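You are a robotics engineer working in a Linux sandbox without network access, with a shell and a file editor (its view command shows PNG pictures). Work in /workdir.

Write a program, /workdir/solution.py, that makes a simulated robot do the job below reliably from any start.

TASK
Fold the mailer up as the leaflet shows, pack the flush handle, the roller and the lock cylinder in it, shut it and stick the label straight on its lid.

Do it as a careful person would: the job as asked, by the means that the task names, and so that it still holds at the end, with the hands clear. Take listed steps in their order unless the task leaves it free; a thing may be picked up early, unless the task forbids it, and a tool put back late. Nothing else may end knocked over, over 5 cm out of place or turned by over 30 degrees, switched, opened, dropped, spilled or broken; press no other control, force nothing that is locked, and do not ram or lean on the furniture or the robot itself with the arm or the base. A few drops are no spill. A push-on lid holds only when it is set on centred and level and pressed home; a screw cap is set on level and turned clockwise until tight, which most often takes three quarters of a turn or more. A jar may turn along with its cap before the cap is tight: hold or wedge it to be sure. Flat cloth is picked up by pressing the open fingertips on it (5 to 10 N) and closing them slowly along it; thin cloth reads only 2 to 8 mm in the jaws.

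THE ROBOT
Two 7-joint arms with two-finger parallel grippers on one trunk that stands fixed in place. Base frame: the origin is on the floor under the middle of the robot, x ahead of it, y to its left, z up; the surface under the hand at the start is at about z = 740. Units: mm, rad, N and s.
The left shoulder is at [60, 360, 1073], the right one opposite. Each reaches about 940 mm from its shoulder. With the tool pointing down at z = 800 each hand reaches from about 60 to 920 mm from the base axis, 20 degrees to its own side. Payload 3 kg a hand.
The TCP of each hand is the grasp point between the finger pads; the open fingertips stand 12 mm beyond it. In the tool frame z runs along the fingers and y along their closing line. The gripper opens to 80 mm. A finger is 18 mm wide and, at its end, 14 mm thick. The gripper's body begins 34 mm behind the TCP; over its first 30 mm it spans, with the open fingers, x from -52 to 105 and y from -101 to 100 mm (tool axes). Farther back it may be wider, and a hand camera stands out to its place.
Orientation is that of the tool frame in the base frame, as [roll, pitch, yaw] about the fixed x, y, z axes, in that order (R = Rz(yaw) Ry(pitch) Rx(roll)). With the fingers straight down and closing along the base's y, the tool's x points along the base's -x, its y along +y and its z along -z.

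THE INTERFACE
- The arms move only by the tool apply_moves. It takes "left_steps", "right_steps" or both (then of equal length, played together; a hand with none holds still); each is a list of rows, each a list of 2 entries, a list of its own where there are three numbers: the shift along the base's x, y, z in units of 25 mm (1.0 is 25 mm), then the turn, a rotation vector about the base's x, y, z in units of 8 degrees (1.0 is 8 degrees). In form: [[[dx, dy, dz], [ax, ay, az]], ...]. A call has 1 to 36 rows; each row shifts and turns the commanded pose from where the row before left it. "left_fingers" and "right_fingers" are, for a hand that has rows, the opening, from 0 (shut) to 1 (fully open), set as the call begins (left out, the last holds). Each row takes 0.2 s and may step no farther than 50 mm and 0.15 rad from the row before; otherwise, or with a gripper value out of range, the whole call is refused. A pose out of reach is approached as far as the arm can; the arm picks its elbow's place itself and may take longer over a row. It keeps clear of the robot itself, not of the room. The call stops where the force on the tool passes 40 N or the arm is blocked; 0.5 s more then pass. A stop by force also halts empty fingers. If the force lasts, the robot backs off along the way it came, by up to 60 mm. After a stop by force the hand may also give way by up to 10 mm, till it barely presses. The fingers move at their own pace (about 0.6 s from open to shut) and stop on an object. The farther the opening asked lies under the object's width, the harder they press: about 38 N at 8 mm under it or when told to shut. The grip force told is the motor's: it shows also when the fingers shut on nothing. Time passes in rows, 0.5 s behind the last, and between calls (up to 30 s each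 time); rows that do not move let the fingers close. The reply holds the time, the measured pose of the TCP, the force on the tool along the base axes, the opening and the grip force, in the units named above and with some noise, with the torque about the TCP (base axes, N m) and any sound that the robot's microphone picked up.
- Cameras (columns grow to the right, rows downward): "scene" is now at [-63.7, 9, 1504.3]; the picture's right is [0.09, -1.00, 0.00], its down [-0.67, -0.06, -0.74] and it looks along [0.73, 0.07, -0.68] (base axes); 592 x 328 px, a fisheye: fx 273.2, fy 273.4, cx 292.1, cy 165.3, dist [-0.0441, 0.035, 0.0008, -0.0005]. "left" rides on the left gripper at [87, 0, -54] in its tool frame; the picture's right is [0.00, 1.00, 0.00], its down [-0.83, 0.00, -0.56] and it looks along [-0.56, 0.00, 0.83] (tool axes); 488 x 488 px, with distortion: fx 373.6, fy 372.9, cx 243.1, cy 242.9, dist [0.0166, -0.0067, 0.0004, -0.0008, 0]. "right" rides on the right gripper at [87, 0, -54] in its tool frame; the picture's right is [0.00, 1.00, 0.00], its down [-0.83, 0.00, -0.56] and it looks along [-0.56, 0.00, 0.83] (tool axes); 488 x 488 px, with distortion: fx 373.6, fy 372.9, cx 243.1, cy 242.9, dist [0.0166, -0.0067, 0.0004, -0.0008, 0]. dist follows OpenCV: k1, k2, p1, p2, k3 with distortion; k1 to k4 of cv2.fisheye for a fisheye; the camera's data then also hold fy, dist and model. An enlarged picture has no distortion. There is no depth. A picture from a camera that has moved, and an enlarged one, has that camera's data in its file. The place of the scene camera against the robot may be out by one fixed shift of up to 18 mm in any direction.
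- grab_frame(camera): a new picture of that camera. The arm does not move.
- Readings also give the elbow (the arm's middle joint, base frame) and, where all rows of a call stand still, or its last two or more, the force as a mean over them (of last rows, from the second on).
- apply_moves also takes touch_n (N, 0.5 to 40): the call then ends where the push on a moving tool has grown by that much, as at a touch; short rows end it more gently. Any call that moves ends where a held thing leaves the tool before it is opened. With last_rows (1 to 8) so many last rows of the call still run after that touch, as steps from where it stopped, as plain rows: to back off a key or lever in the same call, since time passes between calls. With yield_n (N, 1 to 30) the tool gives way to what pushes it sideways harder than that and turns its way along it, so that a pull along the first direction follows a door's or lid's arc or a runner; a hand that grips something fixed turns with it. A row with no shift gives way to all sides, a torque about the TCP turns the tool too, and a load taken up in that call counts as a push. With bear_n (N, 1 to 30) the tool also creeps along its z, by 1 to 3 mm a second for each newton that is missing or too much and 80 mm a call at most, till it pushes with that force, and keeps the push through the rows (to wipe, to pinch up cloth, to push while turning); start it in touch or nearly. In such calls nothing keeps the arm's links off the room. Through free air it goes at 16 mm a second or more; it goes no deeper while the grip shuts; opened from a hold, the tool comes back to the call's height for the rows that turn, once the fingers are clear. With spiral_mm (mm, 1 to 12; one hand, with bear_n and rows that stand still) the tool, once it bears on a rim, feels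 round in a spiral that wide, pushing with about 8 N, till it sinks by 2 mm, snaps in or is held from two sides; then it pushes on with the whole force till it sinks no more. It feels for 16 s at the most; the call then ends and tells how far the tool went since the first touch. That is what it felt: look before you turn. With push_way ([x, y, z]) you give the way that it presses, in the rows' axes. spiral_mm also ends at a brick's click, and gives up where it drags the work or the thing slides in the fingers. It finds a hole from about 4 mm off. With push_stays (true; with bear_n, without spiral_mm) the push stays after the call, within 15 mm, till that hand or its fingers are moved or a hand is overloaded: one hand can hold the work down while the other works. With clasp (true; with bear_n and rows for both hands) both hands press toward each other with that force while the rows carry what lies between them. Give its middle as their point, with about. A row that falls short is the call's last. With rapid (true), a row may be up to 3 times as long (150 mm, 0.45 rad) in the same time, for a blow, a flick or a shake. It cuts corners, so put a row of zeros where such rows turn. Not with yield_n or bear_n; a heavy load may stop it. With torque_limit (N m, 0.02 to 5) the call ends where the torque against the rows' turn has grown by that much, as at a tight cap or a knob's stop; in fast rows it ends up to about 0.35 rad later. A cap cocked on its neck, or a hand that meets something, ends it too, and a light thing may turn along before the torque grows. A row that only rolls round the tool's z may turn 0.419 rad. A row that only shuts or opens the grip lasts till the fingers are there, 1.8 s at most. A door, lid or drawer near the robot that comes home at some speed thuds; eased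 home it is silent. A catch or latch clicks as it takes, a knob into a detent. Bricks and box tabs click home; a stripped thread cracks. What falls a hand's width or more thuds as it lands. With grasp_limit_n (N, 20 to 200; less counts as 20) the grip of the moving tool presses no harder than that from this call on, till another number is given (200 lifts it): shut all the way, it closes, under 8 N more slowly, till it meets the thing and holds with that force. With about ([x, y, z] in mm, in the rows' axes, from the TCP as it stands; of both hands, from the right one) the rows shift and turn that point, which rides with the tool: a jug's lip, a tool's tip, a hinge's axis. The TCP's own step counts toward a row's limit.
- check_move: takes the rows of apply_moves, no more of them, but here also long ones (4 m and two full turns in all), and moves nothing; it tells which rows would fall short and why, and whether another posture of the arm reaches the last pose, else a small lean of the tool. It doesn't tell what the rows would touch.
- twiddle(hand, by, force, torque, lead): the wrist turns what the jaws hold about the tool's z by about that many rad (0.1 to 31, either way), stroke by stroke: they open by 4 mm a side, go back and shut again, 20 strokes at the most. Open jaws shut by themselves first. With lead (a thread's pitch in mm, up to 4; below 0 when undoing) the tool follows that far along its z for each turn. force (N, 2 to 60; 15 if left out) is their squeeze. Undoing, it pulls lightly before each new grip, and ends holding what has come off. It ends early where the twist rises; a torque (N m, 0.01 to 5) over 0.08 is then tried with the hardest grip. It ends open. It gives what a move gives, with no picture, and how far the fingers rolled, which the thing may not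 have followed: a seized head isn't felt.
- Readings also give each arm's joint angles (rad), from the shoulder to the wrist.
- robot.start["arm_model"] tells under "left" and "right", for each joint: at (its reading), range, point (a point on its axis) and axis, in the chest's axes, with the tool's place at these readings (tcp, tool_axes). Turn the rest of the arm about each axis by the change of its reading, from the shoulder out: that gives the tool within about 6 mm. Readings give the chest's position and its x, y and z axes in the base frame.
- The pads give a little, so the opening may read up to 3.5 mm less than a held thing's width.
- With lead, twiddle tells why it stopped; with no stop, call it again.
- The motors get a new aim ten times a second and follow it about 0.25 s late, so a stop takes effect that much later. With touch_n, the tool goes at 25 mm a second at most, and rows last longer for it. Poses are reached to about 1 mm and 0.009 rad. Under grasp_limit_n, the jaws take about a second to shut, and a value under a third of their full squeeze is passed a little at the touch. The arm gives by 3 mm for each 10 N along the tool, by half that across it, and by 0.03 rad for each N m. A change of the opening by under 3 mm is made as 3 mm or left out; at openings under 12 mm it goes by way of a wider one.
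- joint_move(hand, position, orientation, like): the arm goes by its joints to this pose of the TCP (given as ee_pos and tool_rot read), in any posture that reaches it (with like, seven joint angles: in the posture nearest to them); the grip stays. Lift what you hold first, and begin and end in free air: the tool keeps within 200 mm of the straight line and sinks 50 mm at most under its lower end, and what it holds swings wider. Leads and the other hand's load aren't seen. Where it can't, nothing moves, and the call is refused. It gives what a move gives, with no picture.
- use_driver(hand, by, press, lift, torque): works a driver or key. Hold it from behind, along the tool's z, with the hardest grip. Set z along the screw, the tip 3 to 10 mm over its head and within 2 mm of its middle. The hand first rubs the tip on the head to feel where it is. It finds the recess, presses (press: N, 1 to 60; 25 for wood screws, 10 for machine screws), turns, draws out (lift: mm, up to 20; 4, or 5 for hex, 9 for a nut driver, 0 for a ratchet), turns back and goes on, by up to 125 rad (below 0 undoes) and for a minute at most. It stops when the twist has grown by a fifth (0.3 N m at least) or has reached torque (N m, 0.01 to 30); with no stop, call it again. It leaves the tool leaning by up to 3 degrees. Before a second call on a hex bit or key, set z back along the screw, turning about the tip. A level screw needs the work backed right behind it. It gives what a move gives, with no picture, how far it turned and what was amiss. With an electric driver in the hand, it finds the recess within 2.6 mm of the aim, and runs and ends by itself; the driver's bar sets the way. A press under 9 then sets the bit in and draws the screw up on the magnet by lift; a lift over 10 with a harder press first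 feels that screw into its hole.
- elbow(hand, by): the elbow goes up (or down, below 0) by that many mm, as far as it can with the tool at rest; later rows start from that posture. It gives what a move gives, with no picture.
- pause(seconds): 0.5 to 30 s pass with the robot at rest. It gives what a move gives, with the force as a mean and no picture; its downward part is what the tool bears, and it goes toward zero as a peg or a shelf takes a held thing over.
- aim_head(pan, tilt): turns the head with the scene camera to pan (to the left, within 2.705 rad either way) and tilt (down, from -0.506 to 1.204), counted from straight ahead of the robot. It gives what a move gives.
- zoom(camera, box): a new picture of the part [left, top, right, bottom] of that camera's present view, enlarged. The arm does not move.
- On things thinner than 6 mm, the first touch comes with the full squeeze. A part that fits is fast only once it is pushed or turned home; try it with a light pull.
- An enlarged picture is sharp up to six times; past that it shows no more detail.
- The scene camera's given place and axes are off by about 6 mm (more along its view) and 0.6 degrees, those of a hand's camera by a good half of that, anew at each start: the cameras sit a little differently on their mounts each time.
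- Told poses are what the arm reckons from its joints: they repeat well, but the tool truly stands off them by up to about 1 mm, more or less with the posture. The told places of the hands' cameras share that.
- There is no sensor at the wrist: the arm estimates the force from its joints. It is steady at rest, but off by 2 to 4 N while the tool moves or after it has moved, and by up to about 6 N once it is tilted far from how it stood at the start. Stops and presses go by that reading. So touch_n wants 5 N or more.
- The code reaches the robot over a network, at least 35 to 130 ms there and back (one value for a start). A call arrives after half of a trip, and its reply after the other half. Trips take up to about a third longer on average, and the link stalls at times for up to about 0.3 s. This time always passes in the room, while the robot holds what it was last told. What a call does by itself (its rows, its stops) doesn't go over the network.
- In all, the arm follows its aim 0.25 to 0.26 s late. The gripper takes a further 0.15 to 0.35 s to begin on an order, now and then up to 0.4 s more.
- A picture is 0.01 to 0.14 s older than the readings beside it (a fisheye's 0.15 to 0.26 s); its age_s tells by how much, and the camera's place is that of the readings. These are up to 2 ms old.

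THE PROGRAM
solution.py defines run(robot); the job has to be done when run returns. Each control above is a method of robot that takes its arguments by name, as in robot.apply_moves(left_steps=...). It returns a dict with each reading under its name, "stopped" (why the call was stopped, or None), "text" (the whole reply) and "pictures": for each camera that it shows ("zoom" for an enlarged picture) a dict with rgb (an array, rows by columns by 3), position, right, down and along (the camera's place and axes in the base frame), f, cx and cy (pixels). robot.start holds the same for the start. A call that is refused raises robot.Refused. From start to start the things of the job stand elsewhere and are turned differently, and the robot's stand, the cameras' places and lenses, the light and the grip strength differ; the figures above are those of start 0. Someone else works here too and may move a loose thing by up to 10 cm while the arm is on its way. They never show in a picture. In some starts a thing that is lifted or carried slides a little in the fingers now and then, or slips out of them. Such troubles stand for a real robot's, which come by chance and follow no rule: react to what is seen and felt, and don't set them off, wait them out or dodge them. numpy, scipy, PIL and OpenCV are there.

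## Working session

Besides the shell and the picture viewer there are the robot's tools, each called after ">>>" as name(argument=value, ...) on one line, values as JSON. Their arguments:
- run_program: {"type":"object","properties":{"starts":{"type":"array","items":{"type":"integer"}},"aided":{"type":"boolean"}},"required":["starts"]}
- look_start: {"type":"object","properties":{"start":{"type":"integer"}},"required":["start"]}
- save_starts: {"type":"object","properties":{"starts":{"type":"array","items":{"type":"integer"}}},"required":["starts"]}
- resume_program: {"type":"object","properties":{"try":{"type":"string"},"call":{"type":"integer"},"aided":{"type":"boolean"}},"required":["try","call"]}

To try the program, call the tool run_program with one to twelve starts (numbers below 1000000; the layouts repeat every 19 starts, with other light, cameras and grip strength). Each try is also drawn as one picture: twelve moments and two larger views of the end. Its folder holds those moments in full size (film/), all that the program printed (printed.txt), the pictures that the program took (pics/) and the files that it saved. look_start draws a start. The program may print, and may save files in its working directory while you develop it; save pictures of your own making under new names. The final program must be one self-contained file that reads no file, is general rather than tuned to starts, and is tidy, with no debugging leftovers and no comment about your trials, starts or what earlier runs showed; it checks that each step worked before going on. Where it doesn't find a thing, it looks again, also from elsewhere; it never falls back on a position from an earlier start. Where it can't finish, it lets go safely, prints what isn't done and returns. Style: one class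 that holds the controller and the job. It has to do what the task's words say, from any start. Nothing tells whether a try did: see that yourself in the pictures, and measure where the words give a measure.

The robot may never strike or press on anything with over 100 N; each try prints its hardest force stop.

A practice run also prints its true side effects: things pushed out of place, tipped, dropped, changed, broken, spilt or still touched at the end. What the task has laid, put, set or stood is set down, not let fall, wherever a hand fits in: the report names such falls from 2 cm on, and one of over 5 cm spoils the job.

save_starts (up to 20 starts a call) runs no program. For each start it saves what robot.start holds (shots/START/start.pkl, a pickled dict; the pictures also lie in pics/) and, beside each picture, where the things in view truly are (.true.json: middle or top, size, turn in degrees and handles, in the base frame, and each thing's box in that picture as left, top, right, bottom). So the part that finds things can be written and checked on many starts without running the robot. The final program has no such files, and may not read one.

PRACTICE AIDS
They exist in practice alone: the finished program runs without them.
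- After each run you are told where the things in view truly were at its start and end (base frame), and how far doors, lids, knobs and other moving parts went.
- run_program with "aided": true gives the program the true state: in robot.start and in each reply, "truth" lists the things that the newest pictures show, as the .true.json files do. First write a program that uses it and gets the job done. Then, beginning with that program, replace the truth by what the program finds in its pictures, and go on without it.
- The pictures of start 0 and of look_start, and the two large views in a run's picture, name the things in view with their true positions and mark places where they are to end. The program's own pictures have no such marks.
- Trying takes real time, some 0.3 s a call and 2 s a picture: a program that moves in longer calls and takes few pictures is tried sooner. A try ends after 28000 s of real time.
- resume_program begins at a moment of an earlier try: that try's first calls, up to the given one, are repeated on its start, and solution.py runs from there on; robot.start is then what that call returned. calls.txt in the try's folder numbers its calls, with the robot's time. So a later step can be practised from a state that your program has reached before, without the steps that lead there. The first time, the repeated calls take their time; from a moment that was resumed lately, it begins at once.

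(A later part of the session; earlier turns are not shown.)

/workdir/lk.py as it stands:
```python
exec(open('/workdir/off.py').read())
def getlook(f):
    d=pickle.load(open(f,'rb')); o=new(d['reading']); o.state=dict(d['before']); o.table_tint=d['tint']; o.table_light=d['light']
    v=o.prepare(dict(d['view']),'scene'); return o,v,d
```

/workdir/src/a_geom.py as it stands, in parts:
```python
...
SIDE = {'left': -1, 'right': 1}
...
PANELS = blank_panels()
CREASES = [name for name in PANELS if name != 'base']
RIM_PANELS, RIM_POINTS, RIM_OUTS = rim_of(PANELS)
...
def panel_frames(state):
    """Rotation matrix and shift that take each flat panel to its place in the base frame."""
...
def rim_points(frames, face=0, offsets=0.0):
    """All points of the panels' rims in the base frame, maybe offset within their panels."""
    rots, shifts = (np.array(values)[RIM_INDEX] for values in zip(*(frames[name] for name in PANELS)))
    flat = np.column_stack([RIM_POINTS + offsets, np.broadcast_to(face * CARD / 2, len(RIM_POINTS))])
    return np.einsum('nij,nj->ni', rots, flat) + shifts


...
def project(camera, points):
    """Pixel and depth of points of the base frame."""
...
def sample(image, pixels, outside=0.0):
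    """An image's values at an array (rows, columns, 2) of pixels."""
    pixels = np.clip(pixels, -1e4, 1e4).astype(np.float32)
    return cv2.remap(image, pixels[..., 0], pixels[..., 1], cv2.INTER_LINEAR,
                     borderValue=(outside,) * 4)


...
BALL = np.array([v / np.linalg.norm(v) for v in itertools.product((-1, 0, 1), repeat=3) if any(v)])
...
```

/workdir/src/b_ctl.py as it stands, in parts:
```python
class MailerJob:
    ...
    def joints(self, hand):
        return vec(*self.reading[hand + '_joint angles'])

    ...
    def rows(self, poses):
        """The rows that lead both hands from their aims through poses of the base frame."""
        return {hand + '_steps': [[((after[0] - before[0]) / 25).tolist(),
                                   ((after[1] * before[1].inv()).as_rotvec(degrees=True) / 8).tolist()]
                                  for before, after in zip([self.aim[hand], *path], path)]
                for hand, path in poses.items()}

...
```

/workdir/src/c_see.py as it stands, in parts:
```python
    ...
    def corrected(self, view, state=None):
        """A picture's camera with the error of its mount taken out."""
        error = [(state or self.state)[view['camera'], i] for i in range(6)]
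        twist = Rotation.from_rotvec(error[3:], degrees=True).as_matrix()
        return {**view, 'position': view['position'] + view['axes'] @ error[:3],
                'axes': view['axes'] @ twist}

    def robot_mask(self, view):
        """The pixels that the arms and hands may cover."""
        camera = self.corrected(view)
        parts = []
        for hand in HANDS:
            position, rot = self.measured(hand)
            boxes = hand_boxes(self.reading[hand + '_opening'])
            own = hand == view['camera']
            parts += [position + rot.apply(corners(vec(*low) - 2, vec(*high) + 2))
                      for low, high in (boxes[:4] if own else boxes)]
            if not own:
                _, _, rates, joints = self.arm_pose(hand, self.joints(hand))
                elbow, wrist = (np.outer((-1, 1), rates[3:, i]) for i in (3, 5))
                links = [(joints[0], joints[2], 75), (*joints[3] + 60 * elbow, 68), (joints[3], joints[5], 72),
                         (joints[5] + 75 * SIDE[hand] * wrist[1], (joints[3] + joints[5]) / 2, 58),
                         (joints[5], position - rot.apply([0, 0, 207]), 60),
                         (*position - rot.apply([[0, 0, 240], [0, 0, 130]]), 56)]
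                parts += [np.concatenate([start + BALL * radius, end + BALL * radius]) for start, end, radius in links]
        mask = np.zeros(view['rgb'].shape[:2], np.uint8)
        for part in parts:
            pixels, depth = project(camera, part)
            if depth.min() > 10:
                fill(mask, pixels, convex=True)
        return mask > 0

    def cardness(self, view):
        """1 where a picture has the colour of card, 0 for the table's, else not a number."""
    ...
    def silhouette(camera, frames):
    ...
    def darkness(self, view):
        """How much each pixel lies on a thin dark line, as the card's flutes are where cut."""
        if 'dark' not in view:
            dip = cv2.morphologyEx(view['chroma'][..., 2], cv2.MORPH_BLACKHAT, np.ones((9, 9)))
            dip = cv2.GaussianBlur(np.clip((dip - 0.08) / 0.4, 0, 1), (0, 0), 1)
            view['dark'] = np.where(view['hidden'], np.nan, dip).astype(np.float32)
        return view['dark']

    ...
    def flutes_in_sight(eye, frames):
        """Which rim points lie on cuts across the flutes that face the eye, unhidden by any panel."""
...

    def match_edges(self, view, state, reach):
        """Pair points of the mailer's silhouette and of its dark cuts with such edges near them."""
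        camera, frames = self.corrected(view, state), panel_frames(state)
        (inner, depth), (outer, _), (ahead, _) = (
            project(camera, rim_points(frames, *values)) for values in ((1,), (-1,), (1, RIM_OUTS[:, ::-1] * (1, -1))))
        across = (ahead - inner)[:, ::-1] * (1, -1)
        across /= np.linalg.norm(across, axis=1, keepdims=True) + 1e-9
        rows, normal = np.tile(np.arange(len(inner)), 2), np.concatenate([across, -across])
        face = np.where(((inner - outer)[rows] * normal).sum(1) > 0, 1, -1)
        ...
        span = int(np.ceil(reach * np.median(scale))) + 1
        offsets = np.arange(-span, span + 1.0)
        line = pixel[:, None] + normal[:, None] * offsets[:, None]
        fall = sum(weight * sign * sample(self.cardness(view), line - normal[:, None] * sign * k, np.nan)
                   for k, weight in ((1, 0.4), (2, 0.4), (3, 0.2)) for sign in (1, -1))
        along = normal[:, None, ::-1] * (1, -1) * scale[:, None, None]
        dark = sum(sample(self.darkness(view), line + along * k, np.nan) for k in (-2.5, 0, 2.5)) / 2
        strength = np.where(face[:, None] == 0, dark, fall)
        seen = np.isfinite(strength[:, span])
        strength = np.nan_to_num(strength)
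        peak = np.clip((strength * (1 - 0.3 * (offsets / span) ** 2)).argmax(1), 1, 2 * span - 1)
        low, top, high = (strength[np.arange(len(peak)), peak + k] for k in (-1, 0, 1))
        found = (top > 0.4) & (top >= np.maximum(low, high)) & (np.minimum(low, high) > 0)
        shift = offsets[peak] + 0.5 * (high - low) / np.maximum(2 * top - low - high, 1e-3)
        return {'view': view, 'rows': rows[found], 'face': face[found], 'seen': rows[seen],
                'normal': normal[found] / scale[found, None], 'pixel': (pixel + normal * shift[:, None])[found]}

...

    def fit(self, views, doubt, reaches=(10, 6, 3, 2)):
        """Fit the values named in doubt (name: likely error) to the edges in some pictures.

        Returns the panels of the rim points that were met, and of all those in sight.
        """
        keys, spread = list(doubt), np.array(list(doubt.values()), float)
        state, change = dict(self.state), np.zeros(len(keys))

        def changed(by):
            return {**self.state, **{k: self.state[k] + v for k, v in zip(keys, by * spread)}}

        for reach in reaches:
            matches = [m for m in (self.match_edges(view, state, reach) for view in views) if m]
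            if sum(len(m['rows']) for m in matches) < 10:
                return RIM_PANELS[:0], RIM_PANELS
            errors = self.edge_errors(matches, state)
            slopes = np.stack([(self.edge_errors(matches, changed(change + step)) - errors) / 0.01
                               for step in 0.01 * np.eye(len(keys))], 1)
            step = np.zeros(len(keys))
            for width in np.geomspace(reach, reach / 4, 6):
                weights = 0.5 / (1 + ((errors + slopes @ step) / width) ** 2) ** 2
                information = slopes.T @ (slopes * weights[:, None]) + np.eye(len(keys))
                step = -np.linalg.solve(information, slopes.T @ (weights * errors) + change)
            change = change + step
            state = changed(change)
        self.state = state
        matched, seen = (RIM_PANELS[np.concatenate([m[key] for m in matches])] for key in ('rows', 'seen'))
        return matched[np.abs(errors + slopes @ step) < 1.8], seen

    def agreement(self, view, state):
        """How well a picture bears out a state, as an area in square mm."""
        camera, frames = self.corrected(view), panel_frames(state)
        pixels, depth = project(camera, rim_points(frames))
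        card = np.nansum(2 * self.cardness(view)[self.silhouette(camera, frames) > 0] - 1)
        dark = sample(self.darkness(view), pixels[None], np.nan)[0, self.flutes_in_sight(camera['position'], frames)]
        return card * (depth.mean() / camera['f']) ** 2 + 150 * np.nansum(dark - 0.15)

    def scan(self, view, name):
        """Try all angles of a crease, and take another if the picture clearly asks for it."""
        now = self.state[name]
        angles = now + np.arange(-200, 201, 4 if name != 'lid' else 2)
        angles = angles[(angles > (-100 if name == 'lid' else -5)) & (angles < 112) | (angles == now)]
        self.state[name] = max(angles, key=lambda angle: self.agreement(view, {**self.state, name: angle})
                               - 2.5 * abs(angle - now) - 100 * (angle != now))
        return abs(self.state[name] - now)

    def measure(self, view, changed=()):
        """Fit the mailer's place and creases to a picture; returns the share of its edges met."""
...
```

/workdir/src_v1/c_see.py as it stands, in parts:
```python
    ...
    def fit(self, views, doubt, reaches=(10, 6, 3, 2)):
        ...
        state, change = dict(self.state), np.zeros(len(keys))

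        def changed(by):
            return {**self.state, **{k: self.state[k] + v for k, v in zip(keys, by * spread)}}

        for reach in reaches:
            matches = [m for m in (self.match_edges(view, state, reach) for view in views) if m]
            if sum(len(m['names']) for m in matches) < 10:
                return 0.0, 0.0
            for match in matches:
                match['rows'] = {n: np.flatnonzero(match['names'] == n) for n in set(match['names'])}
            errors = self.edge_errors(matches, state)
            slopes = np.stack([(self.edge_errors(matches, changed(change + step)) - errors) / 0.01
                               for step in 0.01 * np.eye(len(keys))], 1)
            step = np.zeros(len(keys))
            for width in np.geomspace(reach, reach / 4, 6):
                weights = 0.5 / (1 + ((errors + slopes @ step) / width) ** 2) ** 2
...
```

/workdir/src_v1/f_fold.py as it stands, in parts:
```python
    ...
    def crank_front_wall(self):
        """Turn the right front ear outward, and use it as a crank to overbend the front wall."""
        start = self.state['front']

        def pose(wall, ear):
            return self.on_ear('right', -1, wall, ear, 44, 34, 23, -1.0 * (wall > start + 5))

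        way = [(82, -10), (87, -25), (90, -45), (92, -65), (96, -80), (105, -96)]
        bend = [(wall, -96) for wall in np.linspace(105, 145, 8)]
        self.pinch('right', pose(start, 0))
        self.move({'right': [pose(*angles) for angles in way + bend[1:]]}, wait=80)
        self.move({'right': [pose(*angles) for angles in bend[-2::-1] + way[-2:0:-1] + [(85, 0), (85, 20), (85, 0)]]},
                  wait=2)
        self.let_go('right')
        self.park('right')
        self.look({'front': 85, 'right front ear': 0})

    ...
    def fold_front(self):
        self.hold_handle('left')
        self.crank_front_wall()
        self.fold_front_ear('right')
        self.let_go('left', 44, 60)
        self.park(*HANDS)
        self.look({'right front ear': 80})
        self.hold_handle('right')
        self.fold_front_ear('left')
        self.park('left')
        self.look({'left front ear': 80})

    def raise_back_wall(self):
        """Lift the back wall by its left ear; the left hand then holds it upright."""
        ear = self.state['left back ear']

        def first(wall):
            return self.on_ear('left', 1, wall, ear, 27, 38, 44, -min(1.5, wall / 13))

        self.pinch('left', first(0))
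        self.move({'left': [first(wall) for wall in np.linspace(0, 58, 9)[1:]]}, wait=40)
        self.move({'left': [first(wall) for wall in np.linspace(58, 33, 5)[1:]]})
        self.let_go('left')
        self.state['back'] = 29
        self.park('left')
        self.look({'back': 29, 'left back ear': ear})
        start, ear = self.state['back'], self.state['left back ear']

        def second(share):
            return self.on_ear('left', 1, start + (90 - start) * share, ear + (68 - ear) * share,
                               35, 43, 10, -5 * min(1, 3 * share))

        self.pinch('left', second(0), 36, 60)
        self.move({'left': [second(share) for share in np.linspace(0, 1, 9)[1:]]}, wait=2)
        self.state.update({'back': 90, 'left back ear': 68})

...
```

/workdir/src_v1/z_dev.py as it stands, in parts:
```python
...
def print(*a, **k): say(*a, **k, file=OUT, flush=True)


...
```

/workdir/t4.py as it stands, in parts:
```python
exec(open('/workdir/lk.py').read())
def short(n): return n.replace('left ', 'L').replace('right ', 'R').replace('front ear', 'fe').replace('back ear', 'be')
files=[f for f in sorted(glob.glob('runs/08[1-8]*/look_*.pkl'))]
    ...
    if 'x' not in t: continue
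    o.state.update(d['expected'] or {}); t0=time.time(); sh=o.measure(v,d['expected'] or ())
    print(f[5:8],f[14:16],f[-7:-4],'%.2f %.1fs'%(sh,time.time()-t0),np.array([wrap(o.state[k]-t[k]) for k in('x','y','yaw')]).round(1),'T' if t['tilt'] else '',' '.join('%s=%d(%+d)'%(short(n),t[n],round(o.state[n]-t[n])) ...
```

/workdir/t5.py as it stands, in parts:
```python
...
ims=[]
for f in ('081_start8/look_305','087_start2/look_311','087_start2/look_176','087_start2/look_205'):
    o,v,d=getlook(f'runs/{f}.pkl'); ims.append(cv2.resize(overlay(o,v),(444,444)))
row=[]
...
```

View /workdir/v/a.png

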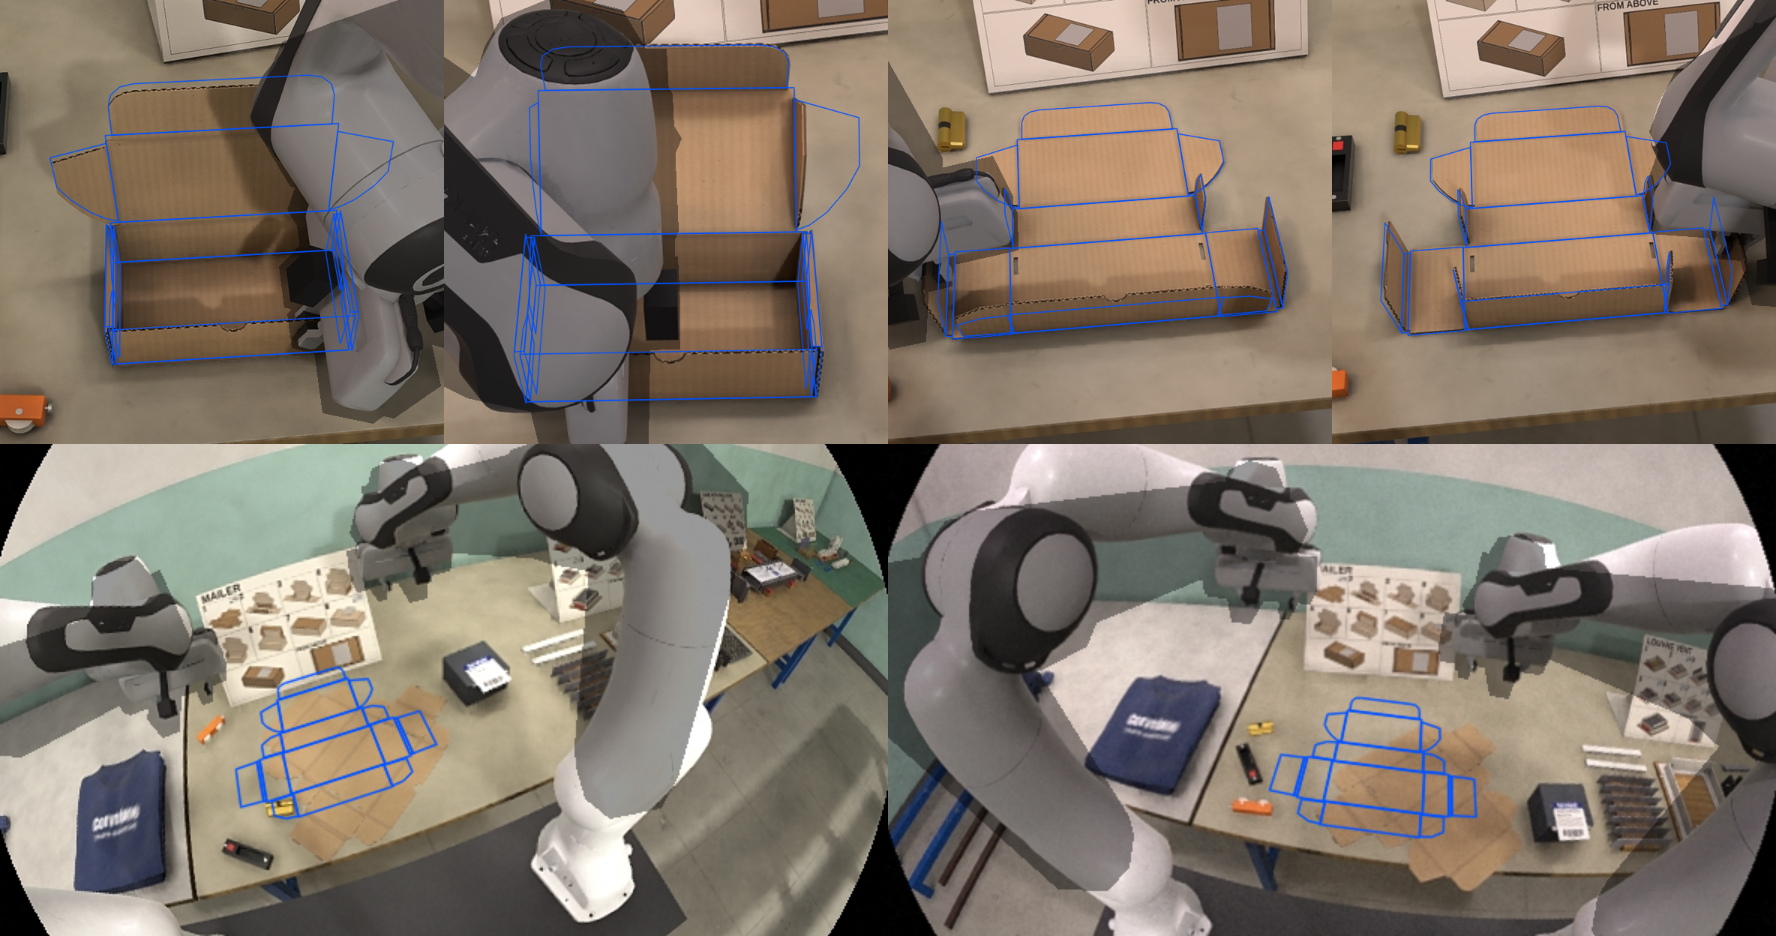

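```bash
cd /workdir && python3 - <<'E'
s=open('src/c_see.py').read()
a=s.index("                elbow, wrist = ("); b=s.index("                parts += [np.concatenate([start + BALL")
s=s[:a]+'''                shoulder, upper, elbow, wrist = joints[[0, 2, 3, 5]]
                bend, forearm, flex = rates[3:, 3:6].T
                links = [(shoulder, upper, 75), (elbow - 60 * bend, elbow + 60 * bend, 68), (elbow, wrist, 66),
                         (wrist + 340 * forearm, wrist, 68), (wrist + 78 * SIDE[hand] * flex, wrist + 200 * forearm, 62),
                         (wrist, position - rot.apply([0, 0, 207]), 60),
                         (*position - rot.apply([[0, 0, 240], [0, 0, 130]]), 56)]
'''+s[b:]
a=s.index("    def agreement"); b=s.index("    def scan")
s=s[:a]+'''    def agreement(self, view, state):
        """How well a picture bears out a state, as an area in square mm."""
        camera, frames = self.corrected(view), panel_frames(state)
        pixels, depth = project(camera, rim_points(frames))
        card = np.nansum(2 * self.cardness(view)[self.silhouette(camera, frames) > 0] - 1)
        pixels = pixels[self.flutes_in_sight(camera['position'], frames)]
        pixels = pixels[np.unique(pixels // 4, axis=0, return_index=True)[1]]
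        dark = np.nansum(np.minimum(sample(self.darkness(view), pixels[None], np.nan), 0.5) - 0.25) if len(pixels) else 0
        return card * (depth.mean() / camera['f']) ** 2 + 100 * dark

'''+s[b:]
open('src/c_see.py','w').write(s)
E
python3 t4.py | grep '(' ; cat > t6.py <<'E'
exec(open('/workdir/lk.py').read())
def short(n): return n.replace('left ', 'L').replace('right ', 'R').replace('front ear', 'fe').replace('back ear', 'be')
# wrong expectations
for f,tests in (('087_start2/look_073',[('right inner',88),('left inner',88)]),('087_start2/look_087',[('left inner',88),('right inner',0)]),('087_start2/look_103',[('front',48),('left inner',30)]),('087_start2/look_119',[('front',0),('right back ear',88),('front',74)]),
   ('087_start2/look_149',[('front',74),('left back ear',0),('right back ear',30)]),('087_start2/look_161',[('front',85),('front',48),('right front ear',80),('back',29)]),('087_start2/look_176',[('front',74),('right front ear',80)]),
   ('087_start2/look_190',[('front',74),('right front ear',0),('left front ear',80),('right front ear',50),('back',29)]),('087_start2/look_215',[('back',0),('back',50)]),('087_start2/look_247',[('left outer',90),('right outer',50),('lid',-54),('tuck',68)]),
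   ('087_start2/look_315',[('tuck',0),('lid',-15),('left wing',0),('right wing',50)]),('087_start2/look_380',[('lid',90),('lid',-54),('tuck',90)]),('087_start2/look_390',[('lid',40),('lid',70),('lid',-15)]),('084_start8/look_454',[('lid',90)])):
    out=[]
    for n,a in tests:
        o,v,d=getlook(f'runs/{f}.pkl'); t=d['true']; o.state.update(d['expected'] or {}); o.state[n]=a; sh=o.measure(v,[n])
        out.append('%s %d->%d true %s (%.2f, %.1f%s)'%(short(n),a,o.state[n],round(t.get(n,-99)),sh,np.hypot(o.state['x']-t['x'],o.state['y']-t['y']),''.join(' !%s%+d'%(short(m),o.state[m]-t[m]) for m in CREASES if m in t and m!=n and abs(o.state[m]-t[m])>12)))
    print(f[-3:],' | '.join(out))
E
python3 t6.py
```

```text
081 8/ 203 0.94 0.5s [-0.8 -0.7 -0.1]  Linner=72(+7)
081 8/ 232 0.93 0.2s [-0.3 -1.5  0.5]  Rinner=71(+14)
081 8/ 272 0.64 0.8s [-0.7 -1.2  0.7]  Lbe=69(+12) Rtop=86(+4)
081 8/ 305 0.68 0.7s [-0.6 -1.9 -0.4]  back=89(-85)
084 8/ 454 0.61 1.3s [11.6 -1.7 -0.1]  Ltop=86(+13) Rtop=85(+12)
087 12 101 0.90 0.2s [-0.2 -1.1  0.4]  Rinner=83(+4)
087 12 117 0.73 0.7s [0.4 0.4 0.2] T Ltop=-1(+8) Rtop=-1(+10) Rinner=92(-7)
087 12 175 0.85 0.5s [ 2.8  0.  -1.2] T back=7(-6) lid=0(+5) Lbe=12(+74) Linner=77(+12)
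087 12 204 0.72 0.7s [6.6 1.5 0.1] T front=77(+6) back=7(-6) Rinner=78(+13) Rwing=0(-4)
087 2/ 103 0.92 0.3s [ 0.9 -1.1 -0.5]  Rinner=83(+5)
087 2/ 176 0.87 0.5s [ 0.6 -0.  -0.4]  Linner=72(+5)
087 2/ 205 0.93 0.2s [ 1.4 -1.2 -0.3]  Rinner=72(+14)
087 2/ 247 0.68 0.5s [ 1.2 -0.1  0.2]  Rtop=83(+6)
087 2/ 277 0.65 0.5s [ 1.4 -2.3  0.3]  back=89(-76) Rinner=95(-6)
088 12 147 0.73 0.7s [-0.2  0.7  0.2] T Ltop=-1(+9) Rtop=-1(+10) Rinner=92(-7)
073 Rinner 88->1 true 0 (0.92, 1.1) | Linner 88->1 true 0 (0.91, 1.1)
087 Linner 88->1 true 0 (0.94, 0.3) | Rinner 0->95 true 92 (0.94, 0.4)
103 front 48->0 true -99 (0.90, 1.6) | Linner 30->97 true 92 (0.92, 1.1)
119 front 0->45 true -99 (0.85, 1.5) | Rbe 88->1 true -99 (0.85, 1.4) | front 74->55 true -99 (0.56, 10.6)
149 front 74->55 true -99 (0.61, 11.9) | Lbe 0->88 true -99 (0.86, 0.6) | Rbe 30->88 true -99 (0.85, 0.6)
161 front 85->73 true -99 (0.88, 0.8) | front 48->55 true -99 (0.84, 1.0) | Rfe 80->80 true 0 (0.88, 0.7) | back 29->-1 true -99 (0.87, 0.8)
176 front 74->77 true 84 (0.75, 0.6) | Rfe 80->80 true -99 (0.86, 0.6)
190 front 74->83 true -99 (0.91, 0.3) | Rfe 0->80 true -99 (0.91, 0.3) | Lfe 80->80 true -1 (0.89, 0.3) | Rfe 50->80 true -99 (0.91, 0.3) | back 29->0 true -99 (0.92, 0.3)
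215 back 0->21 true 24 (0.73, 2.1) | back 50->25 true 24 (0.82, 2.2)
247 Louter 90->0 true 1 (0.66, 1.3 !Lfe-72) | Router 50->89 true -99 (0.69, 1.2) | lid -54->-55 true -99 (0.65, 1.2) | tuck 68->7 true -99 (0.66, 1.3)
315 tuck 0->67 true -99 (0.89, 1.6) | lid -15->-53 true -99 (0.87, 1.7) | Lwing 0->91 true 90 (0.87, 1.6) | Rwing 50->87 true 86 (0.87, 1.7)
380 lid 90->74 true -99 (0.77, 1.8 !Lwing-15) | lid -54->-42 true -99 (0.64, 2.0 !Lwing-27 !Rwing-13) | tuck 90->89 true -99 (0.61, 2.2)
390 lid 40->106 true -99 (0.85, 1.7) | lid 70->70 true -99 (0.85, 1.1) | lid -15->13 true -99 (0.82, 1.7)
454 lid 90->109 true -99 (0.61, 11.8 !Ltop+12 !Rtop+12)
```

```bash
cd /workdir && python3 - <<'E'
s=open('src/c_see.py').read()
a=s.index("    def scan")
s=s[:a]+'''    def scan(self, views, name):
        """Try all angles of a crease, and take another if the pictures clearly ask for it."""
        now = self.state[name]
        least, most = (-100, 93) if name == 'lid' else (-3, 110)
        angles = [now, *np.arange(least, most, 3.0)]
        self.state[name] = max(angles, key=lambda angle: -abs(angle - now) - 60 * (angle != now) + sum(
            self.agreement(view, {**self.state, name: angle}) for view in views))

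    def measure(self, views, changed=()):
        """Fit the mailer to some pictures; the creases named as changed may stand at any angle.

        Returns the share of the edges in sight that were met.
        """
        place = {'x': 5, 'y': 5, 'yaw': 2}
        moved = set(changed)
        for name in CREASES:
            if PANELS[name][0] in moved:
                moved.add(name)
        self.fit(views, place, (10, 5), moved)
        for name in changed:
            self.scan(views, name)
        return self.fit(views, {**place, **{name: 6 if name in changed else 3 for name in CREASES}}, (6, 3, 2))
'''
s=s.replace('''    def fit(self, views, doubt, reaches=(10, 6, 3, 2)):''','''    def fit(self, views, doubt, reaches, skip=()):''')
s=s.replace("Returns the panels of the rim points that were met, and of all those in sight.","The panels in skip don't count. Returns the share of the edges in sight that were met.")
s=s.replace("self.match_edges(view, state, reach) for","self.match_edges(view, state, reach, skip) for")
s=s.replace("def match_edges(self, view, state, reach):","def match_edges(self, view, state, reach, skip):")
s=s.replace("return RIM_PANELS[:0], RIM_PANELS","return 0.0")
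s=s.replace('''        matched, seen = (RIM_PANELS[np.concatenate([m[key] for m in matches])] for key in ('rows', 'seen'))
        return matched[np.abs(errors + slopes @ step) < 1.8], seen
''','''        return (np.abs(errors + slopes @ step) < 1.8).sum() / max(sum(m['seen'] for m in matches), 1)
''')
s=s.replace("'seen': rows[seen],","'seen': seen.sum(),")
s=s.replace('''        seen = np.isfinite(strength[:, span])
        strength = np.nan_to_num(strength)''','''        strength[np.isin(RIM_PANELS[rows], list(skip))] = np.nan
        seen = np.isfinite(strength[:, span])
        strength = np.nan_to_num(strength)''')
s=s.replace("+ 100 * dark","+ 120 * dark")
open('src/c_see.py','w').write(s)
E
sed -i "s/o.measure(v,/o.measure([v],/" t4.py t6.py
sed -i "s/d\['expected'\] or ())/[n for n in d['expected'] or () if not (n in('back','lid') and 'back' in d['expected'] and d['expected']['back']>80)])/" t4.py
python3 t4.py | grep -E '\(| 0\.[0-6][0-9] ' ; python3 t6.py; cat > t7.py <<'E'
exec(open('/workdir/lk.py').read())
for f in ('087_start2/look_073','087_start2/look_149','087_start2/look_205','087_start2/look_247','087_start2/look_311','087_start2/look_315','087_start2/look_380','087_start2/look_390'):
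    out=[]
    for dx in ((8,0,0),(0,8,2),(15,0,0),(0,15,0),(12,12,4),(0,0,8),(30,0,0),(0,30,0),(0,70,0),(50,50,10)):
        o,v,d=getlook(f'runs/{f}.pkl'); t=d['true']; o.state.update(d['expected'] or {}); o.state.update({k:t[k]+e for k,e in zip(('x','y','yaw'),dx)}); sh=o.measure([v])
        out.append('%.2f/%.0f'%(sh,np.hypot(o.state['x']-t['x'],o.state['y']-t['y'])))
    print(f[-3:],' '.join(out))
E
python3 t7.py
```

```text
081 8/ 203 0.91 0.3s [-0.8 -0.5 -0.1]  Linner=72(+11)
081 8/ 232 0.91 0.2s [-0.3 -1.6  0.6]  Rinner=71(+14)
083 8/ 315 0.77 0.3s [-0.5  0.8 -0.1]  lid=-54(-9) tuck=67(+6)
084 8/ 454 0.23 0.2s [11.  -2.3 -0.4]  
087 12 101 0.79 0.3s [-0.4 -1.1  0.3]  Ltop=9(-4) Rinner=83(+9)
087 12 117 0.74 0.2s [0.6 0.5 0.2] T Ltop=-1(+9) Rtop=-1(+9) Rinner=92(-7)
087 12 131 0.54 0.2s [-0.8  0.6 -0.6] T 
087 12 160 0.69 0.2s [ 9.1 -1.2 -0.5] T 
087 12 175 0.74 0.3s [ 2.9 -0.1 -1.2] T back=7(-6) Lbe=12(+74) Ltop=-1(-4) Linner=77(+12)
087 12 189 0.57 0.2s [ 8.3 -1.  -0.5] T 
087 12 204 0.72 0.2s [6.7 1.  0.2] T front=77(+6) back=7(-6) Rinner=78(+13) Rwing=0(-4)
087 2/ 087 0.95 0.3s [ 0.3 -0.3  0.3]  Rinner=92(+4)
087 2/ 103 0.92 0.3s [ 0.8 -0.8 -0.5]  Linner=92(+5) Rinner=83(+5)
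087 2/ 176 0.85 0.3s [ 0.6  0.3 -0.4]  Linner=72(+13)
087 2/ 205 0.93 0.2s [ 1.4 -1.3 -0.2]  Rinner=72(+14)
087 2/ 247 0.79 0.2s [ 1.2 -0.3  0.2]  Rtop=83(+6)
087 2/ 277 0.83 0.1s [ 1.7 -1.1  0.4]  Rinner=95(-6)
088 12 147 0.74 0.2s [-0.2  0.6  0.2] T Ltop=-1(+9) Rtop=-1(+10) Rinner=92(-7)
073 Rinner 88->1 true 0 (0.92, 1.1) | Linner 88->2 true 0 (0.92, 1.1)
087 Linner 88->1 true 0 (0.93, 0.3) | Rinner 0->95 true 92 (0.95, 0.4)
103 front 48->0 true -99 (0.92, 1.0) | Linner 30->97 true 92 (0.91, 1.3)
119 front 0->45 true -99 (0.87, 1.5) | Rbe 88->2 true -99 (0.83, 1.3) | front 74->45 true -99 (0.86, 1.5)
149 front 74->45 true -99 (0.84, 0.6) | Lbe 0->88 true -99 (0.85, 0.6) | Rbe 30->88 true -99 (0.85, 0.6)
161 front 85->73 true -99 (0.87, 0.8) | front 48->73 true -99 (0.86, 0.8) | Rfe 80->0 true 0 (0.89, 0.8) | back 29->-1 true -99 (0.89, 0.8)
176 front 74->82 true 84 (0.84, 0.6 !Linner+12) | Rfe 80->80 true -99 (0.85, 0.6 !Linner+13)
190 front 74->83 true -99 (0.91, 0.3) | Rfe 0->80 true -99 (0.91, 0.3) | Lfe 80->-3 true -1 (0.92, 0.3) | Rfe 50->80 true -99 (0.91, 0.3) | back 29->0 true -99 (0.91, 0.3)
215 back 0->23 true 24 (0.85, 2.1) | back 50->23 true 24 (0.84, 2.2)
247 Louter 90->0 true 1 (0.79, 1.2) | Router 50->90 true -99 (0.79, 1.2) | lid -54->-75 true -99 (0.71, 1.7) | tuck 68->0 true -99 (0.81, 1.2)
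315 tuck 0->67 true -99 (0.86, 1.7) | lid -15->-53 true -99 (0.88, 1.6) | Lwing 0->91 true 90 (0.86, 1.6) | Rwing 50->87 true 86 (0.88, 1.7)
380 lid 90->-16 true -99 (0.84, 1.7) | lid -54->-16 true -99 (0.84, 1.8) | tuck 90->56 true -99 (0.84, 1.8)
390 lid 40->71 true -99 (0.86, 1.5) | lid 70->71 true -99 (0.87, 1.5) | lid -15->72 true -99 (0.86, 1.7)
454 lid 90->90 true -99 (0.23, 11.2)
073 0.92/1 0.92/1 0.92/1 0.91/1 0.92/1 0.92/1 0.07/27 0.91/1 0.26/55 0.02/83
149 0.86/1 0.85/1 0.87/1 0.86/1 0.87/1 0.85/1 0.86/1 0.28/33 0.27/73 0.02/75
205 0.94/2 0.93/2 0.92/2 0.93/2 0.91/2 0.93/2 0.94/2 0.41/18 0.35/73 0.03/72
247 0.79/1 0.79/1 0.79/1 0.78/1 0.80/1 0.79/1 0.79/1 0.35/19 0.29/74 0.00/72
311 0.85/1 0.90/1 0.90/1 0.88/1 0.88/1 0.88/1 0.36/17 0.36/22 0.21/62 0.07/74
315 0.87/2 0.89/2 0.87/2 0.88/2 0.88/2 0.88/2 0.88/2 0.35/21 0.34/59 0.04/74
380 0.85/2 0.85/2 0.86/2 0.75/1 0.85/2 0.86/2 0.29/15 0.38/30 0.44/63 0.00/69
390 0.88/2 0.88/2 0.87/2 0.57/14 0.87/2 0.87/2 0.29/9 0.51/30 0.53/68 0.00/71
```

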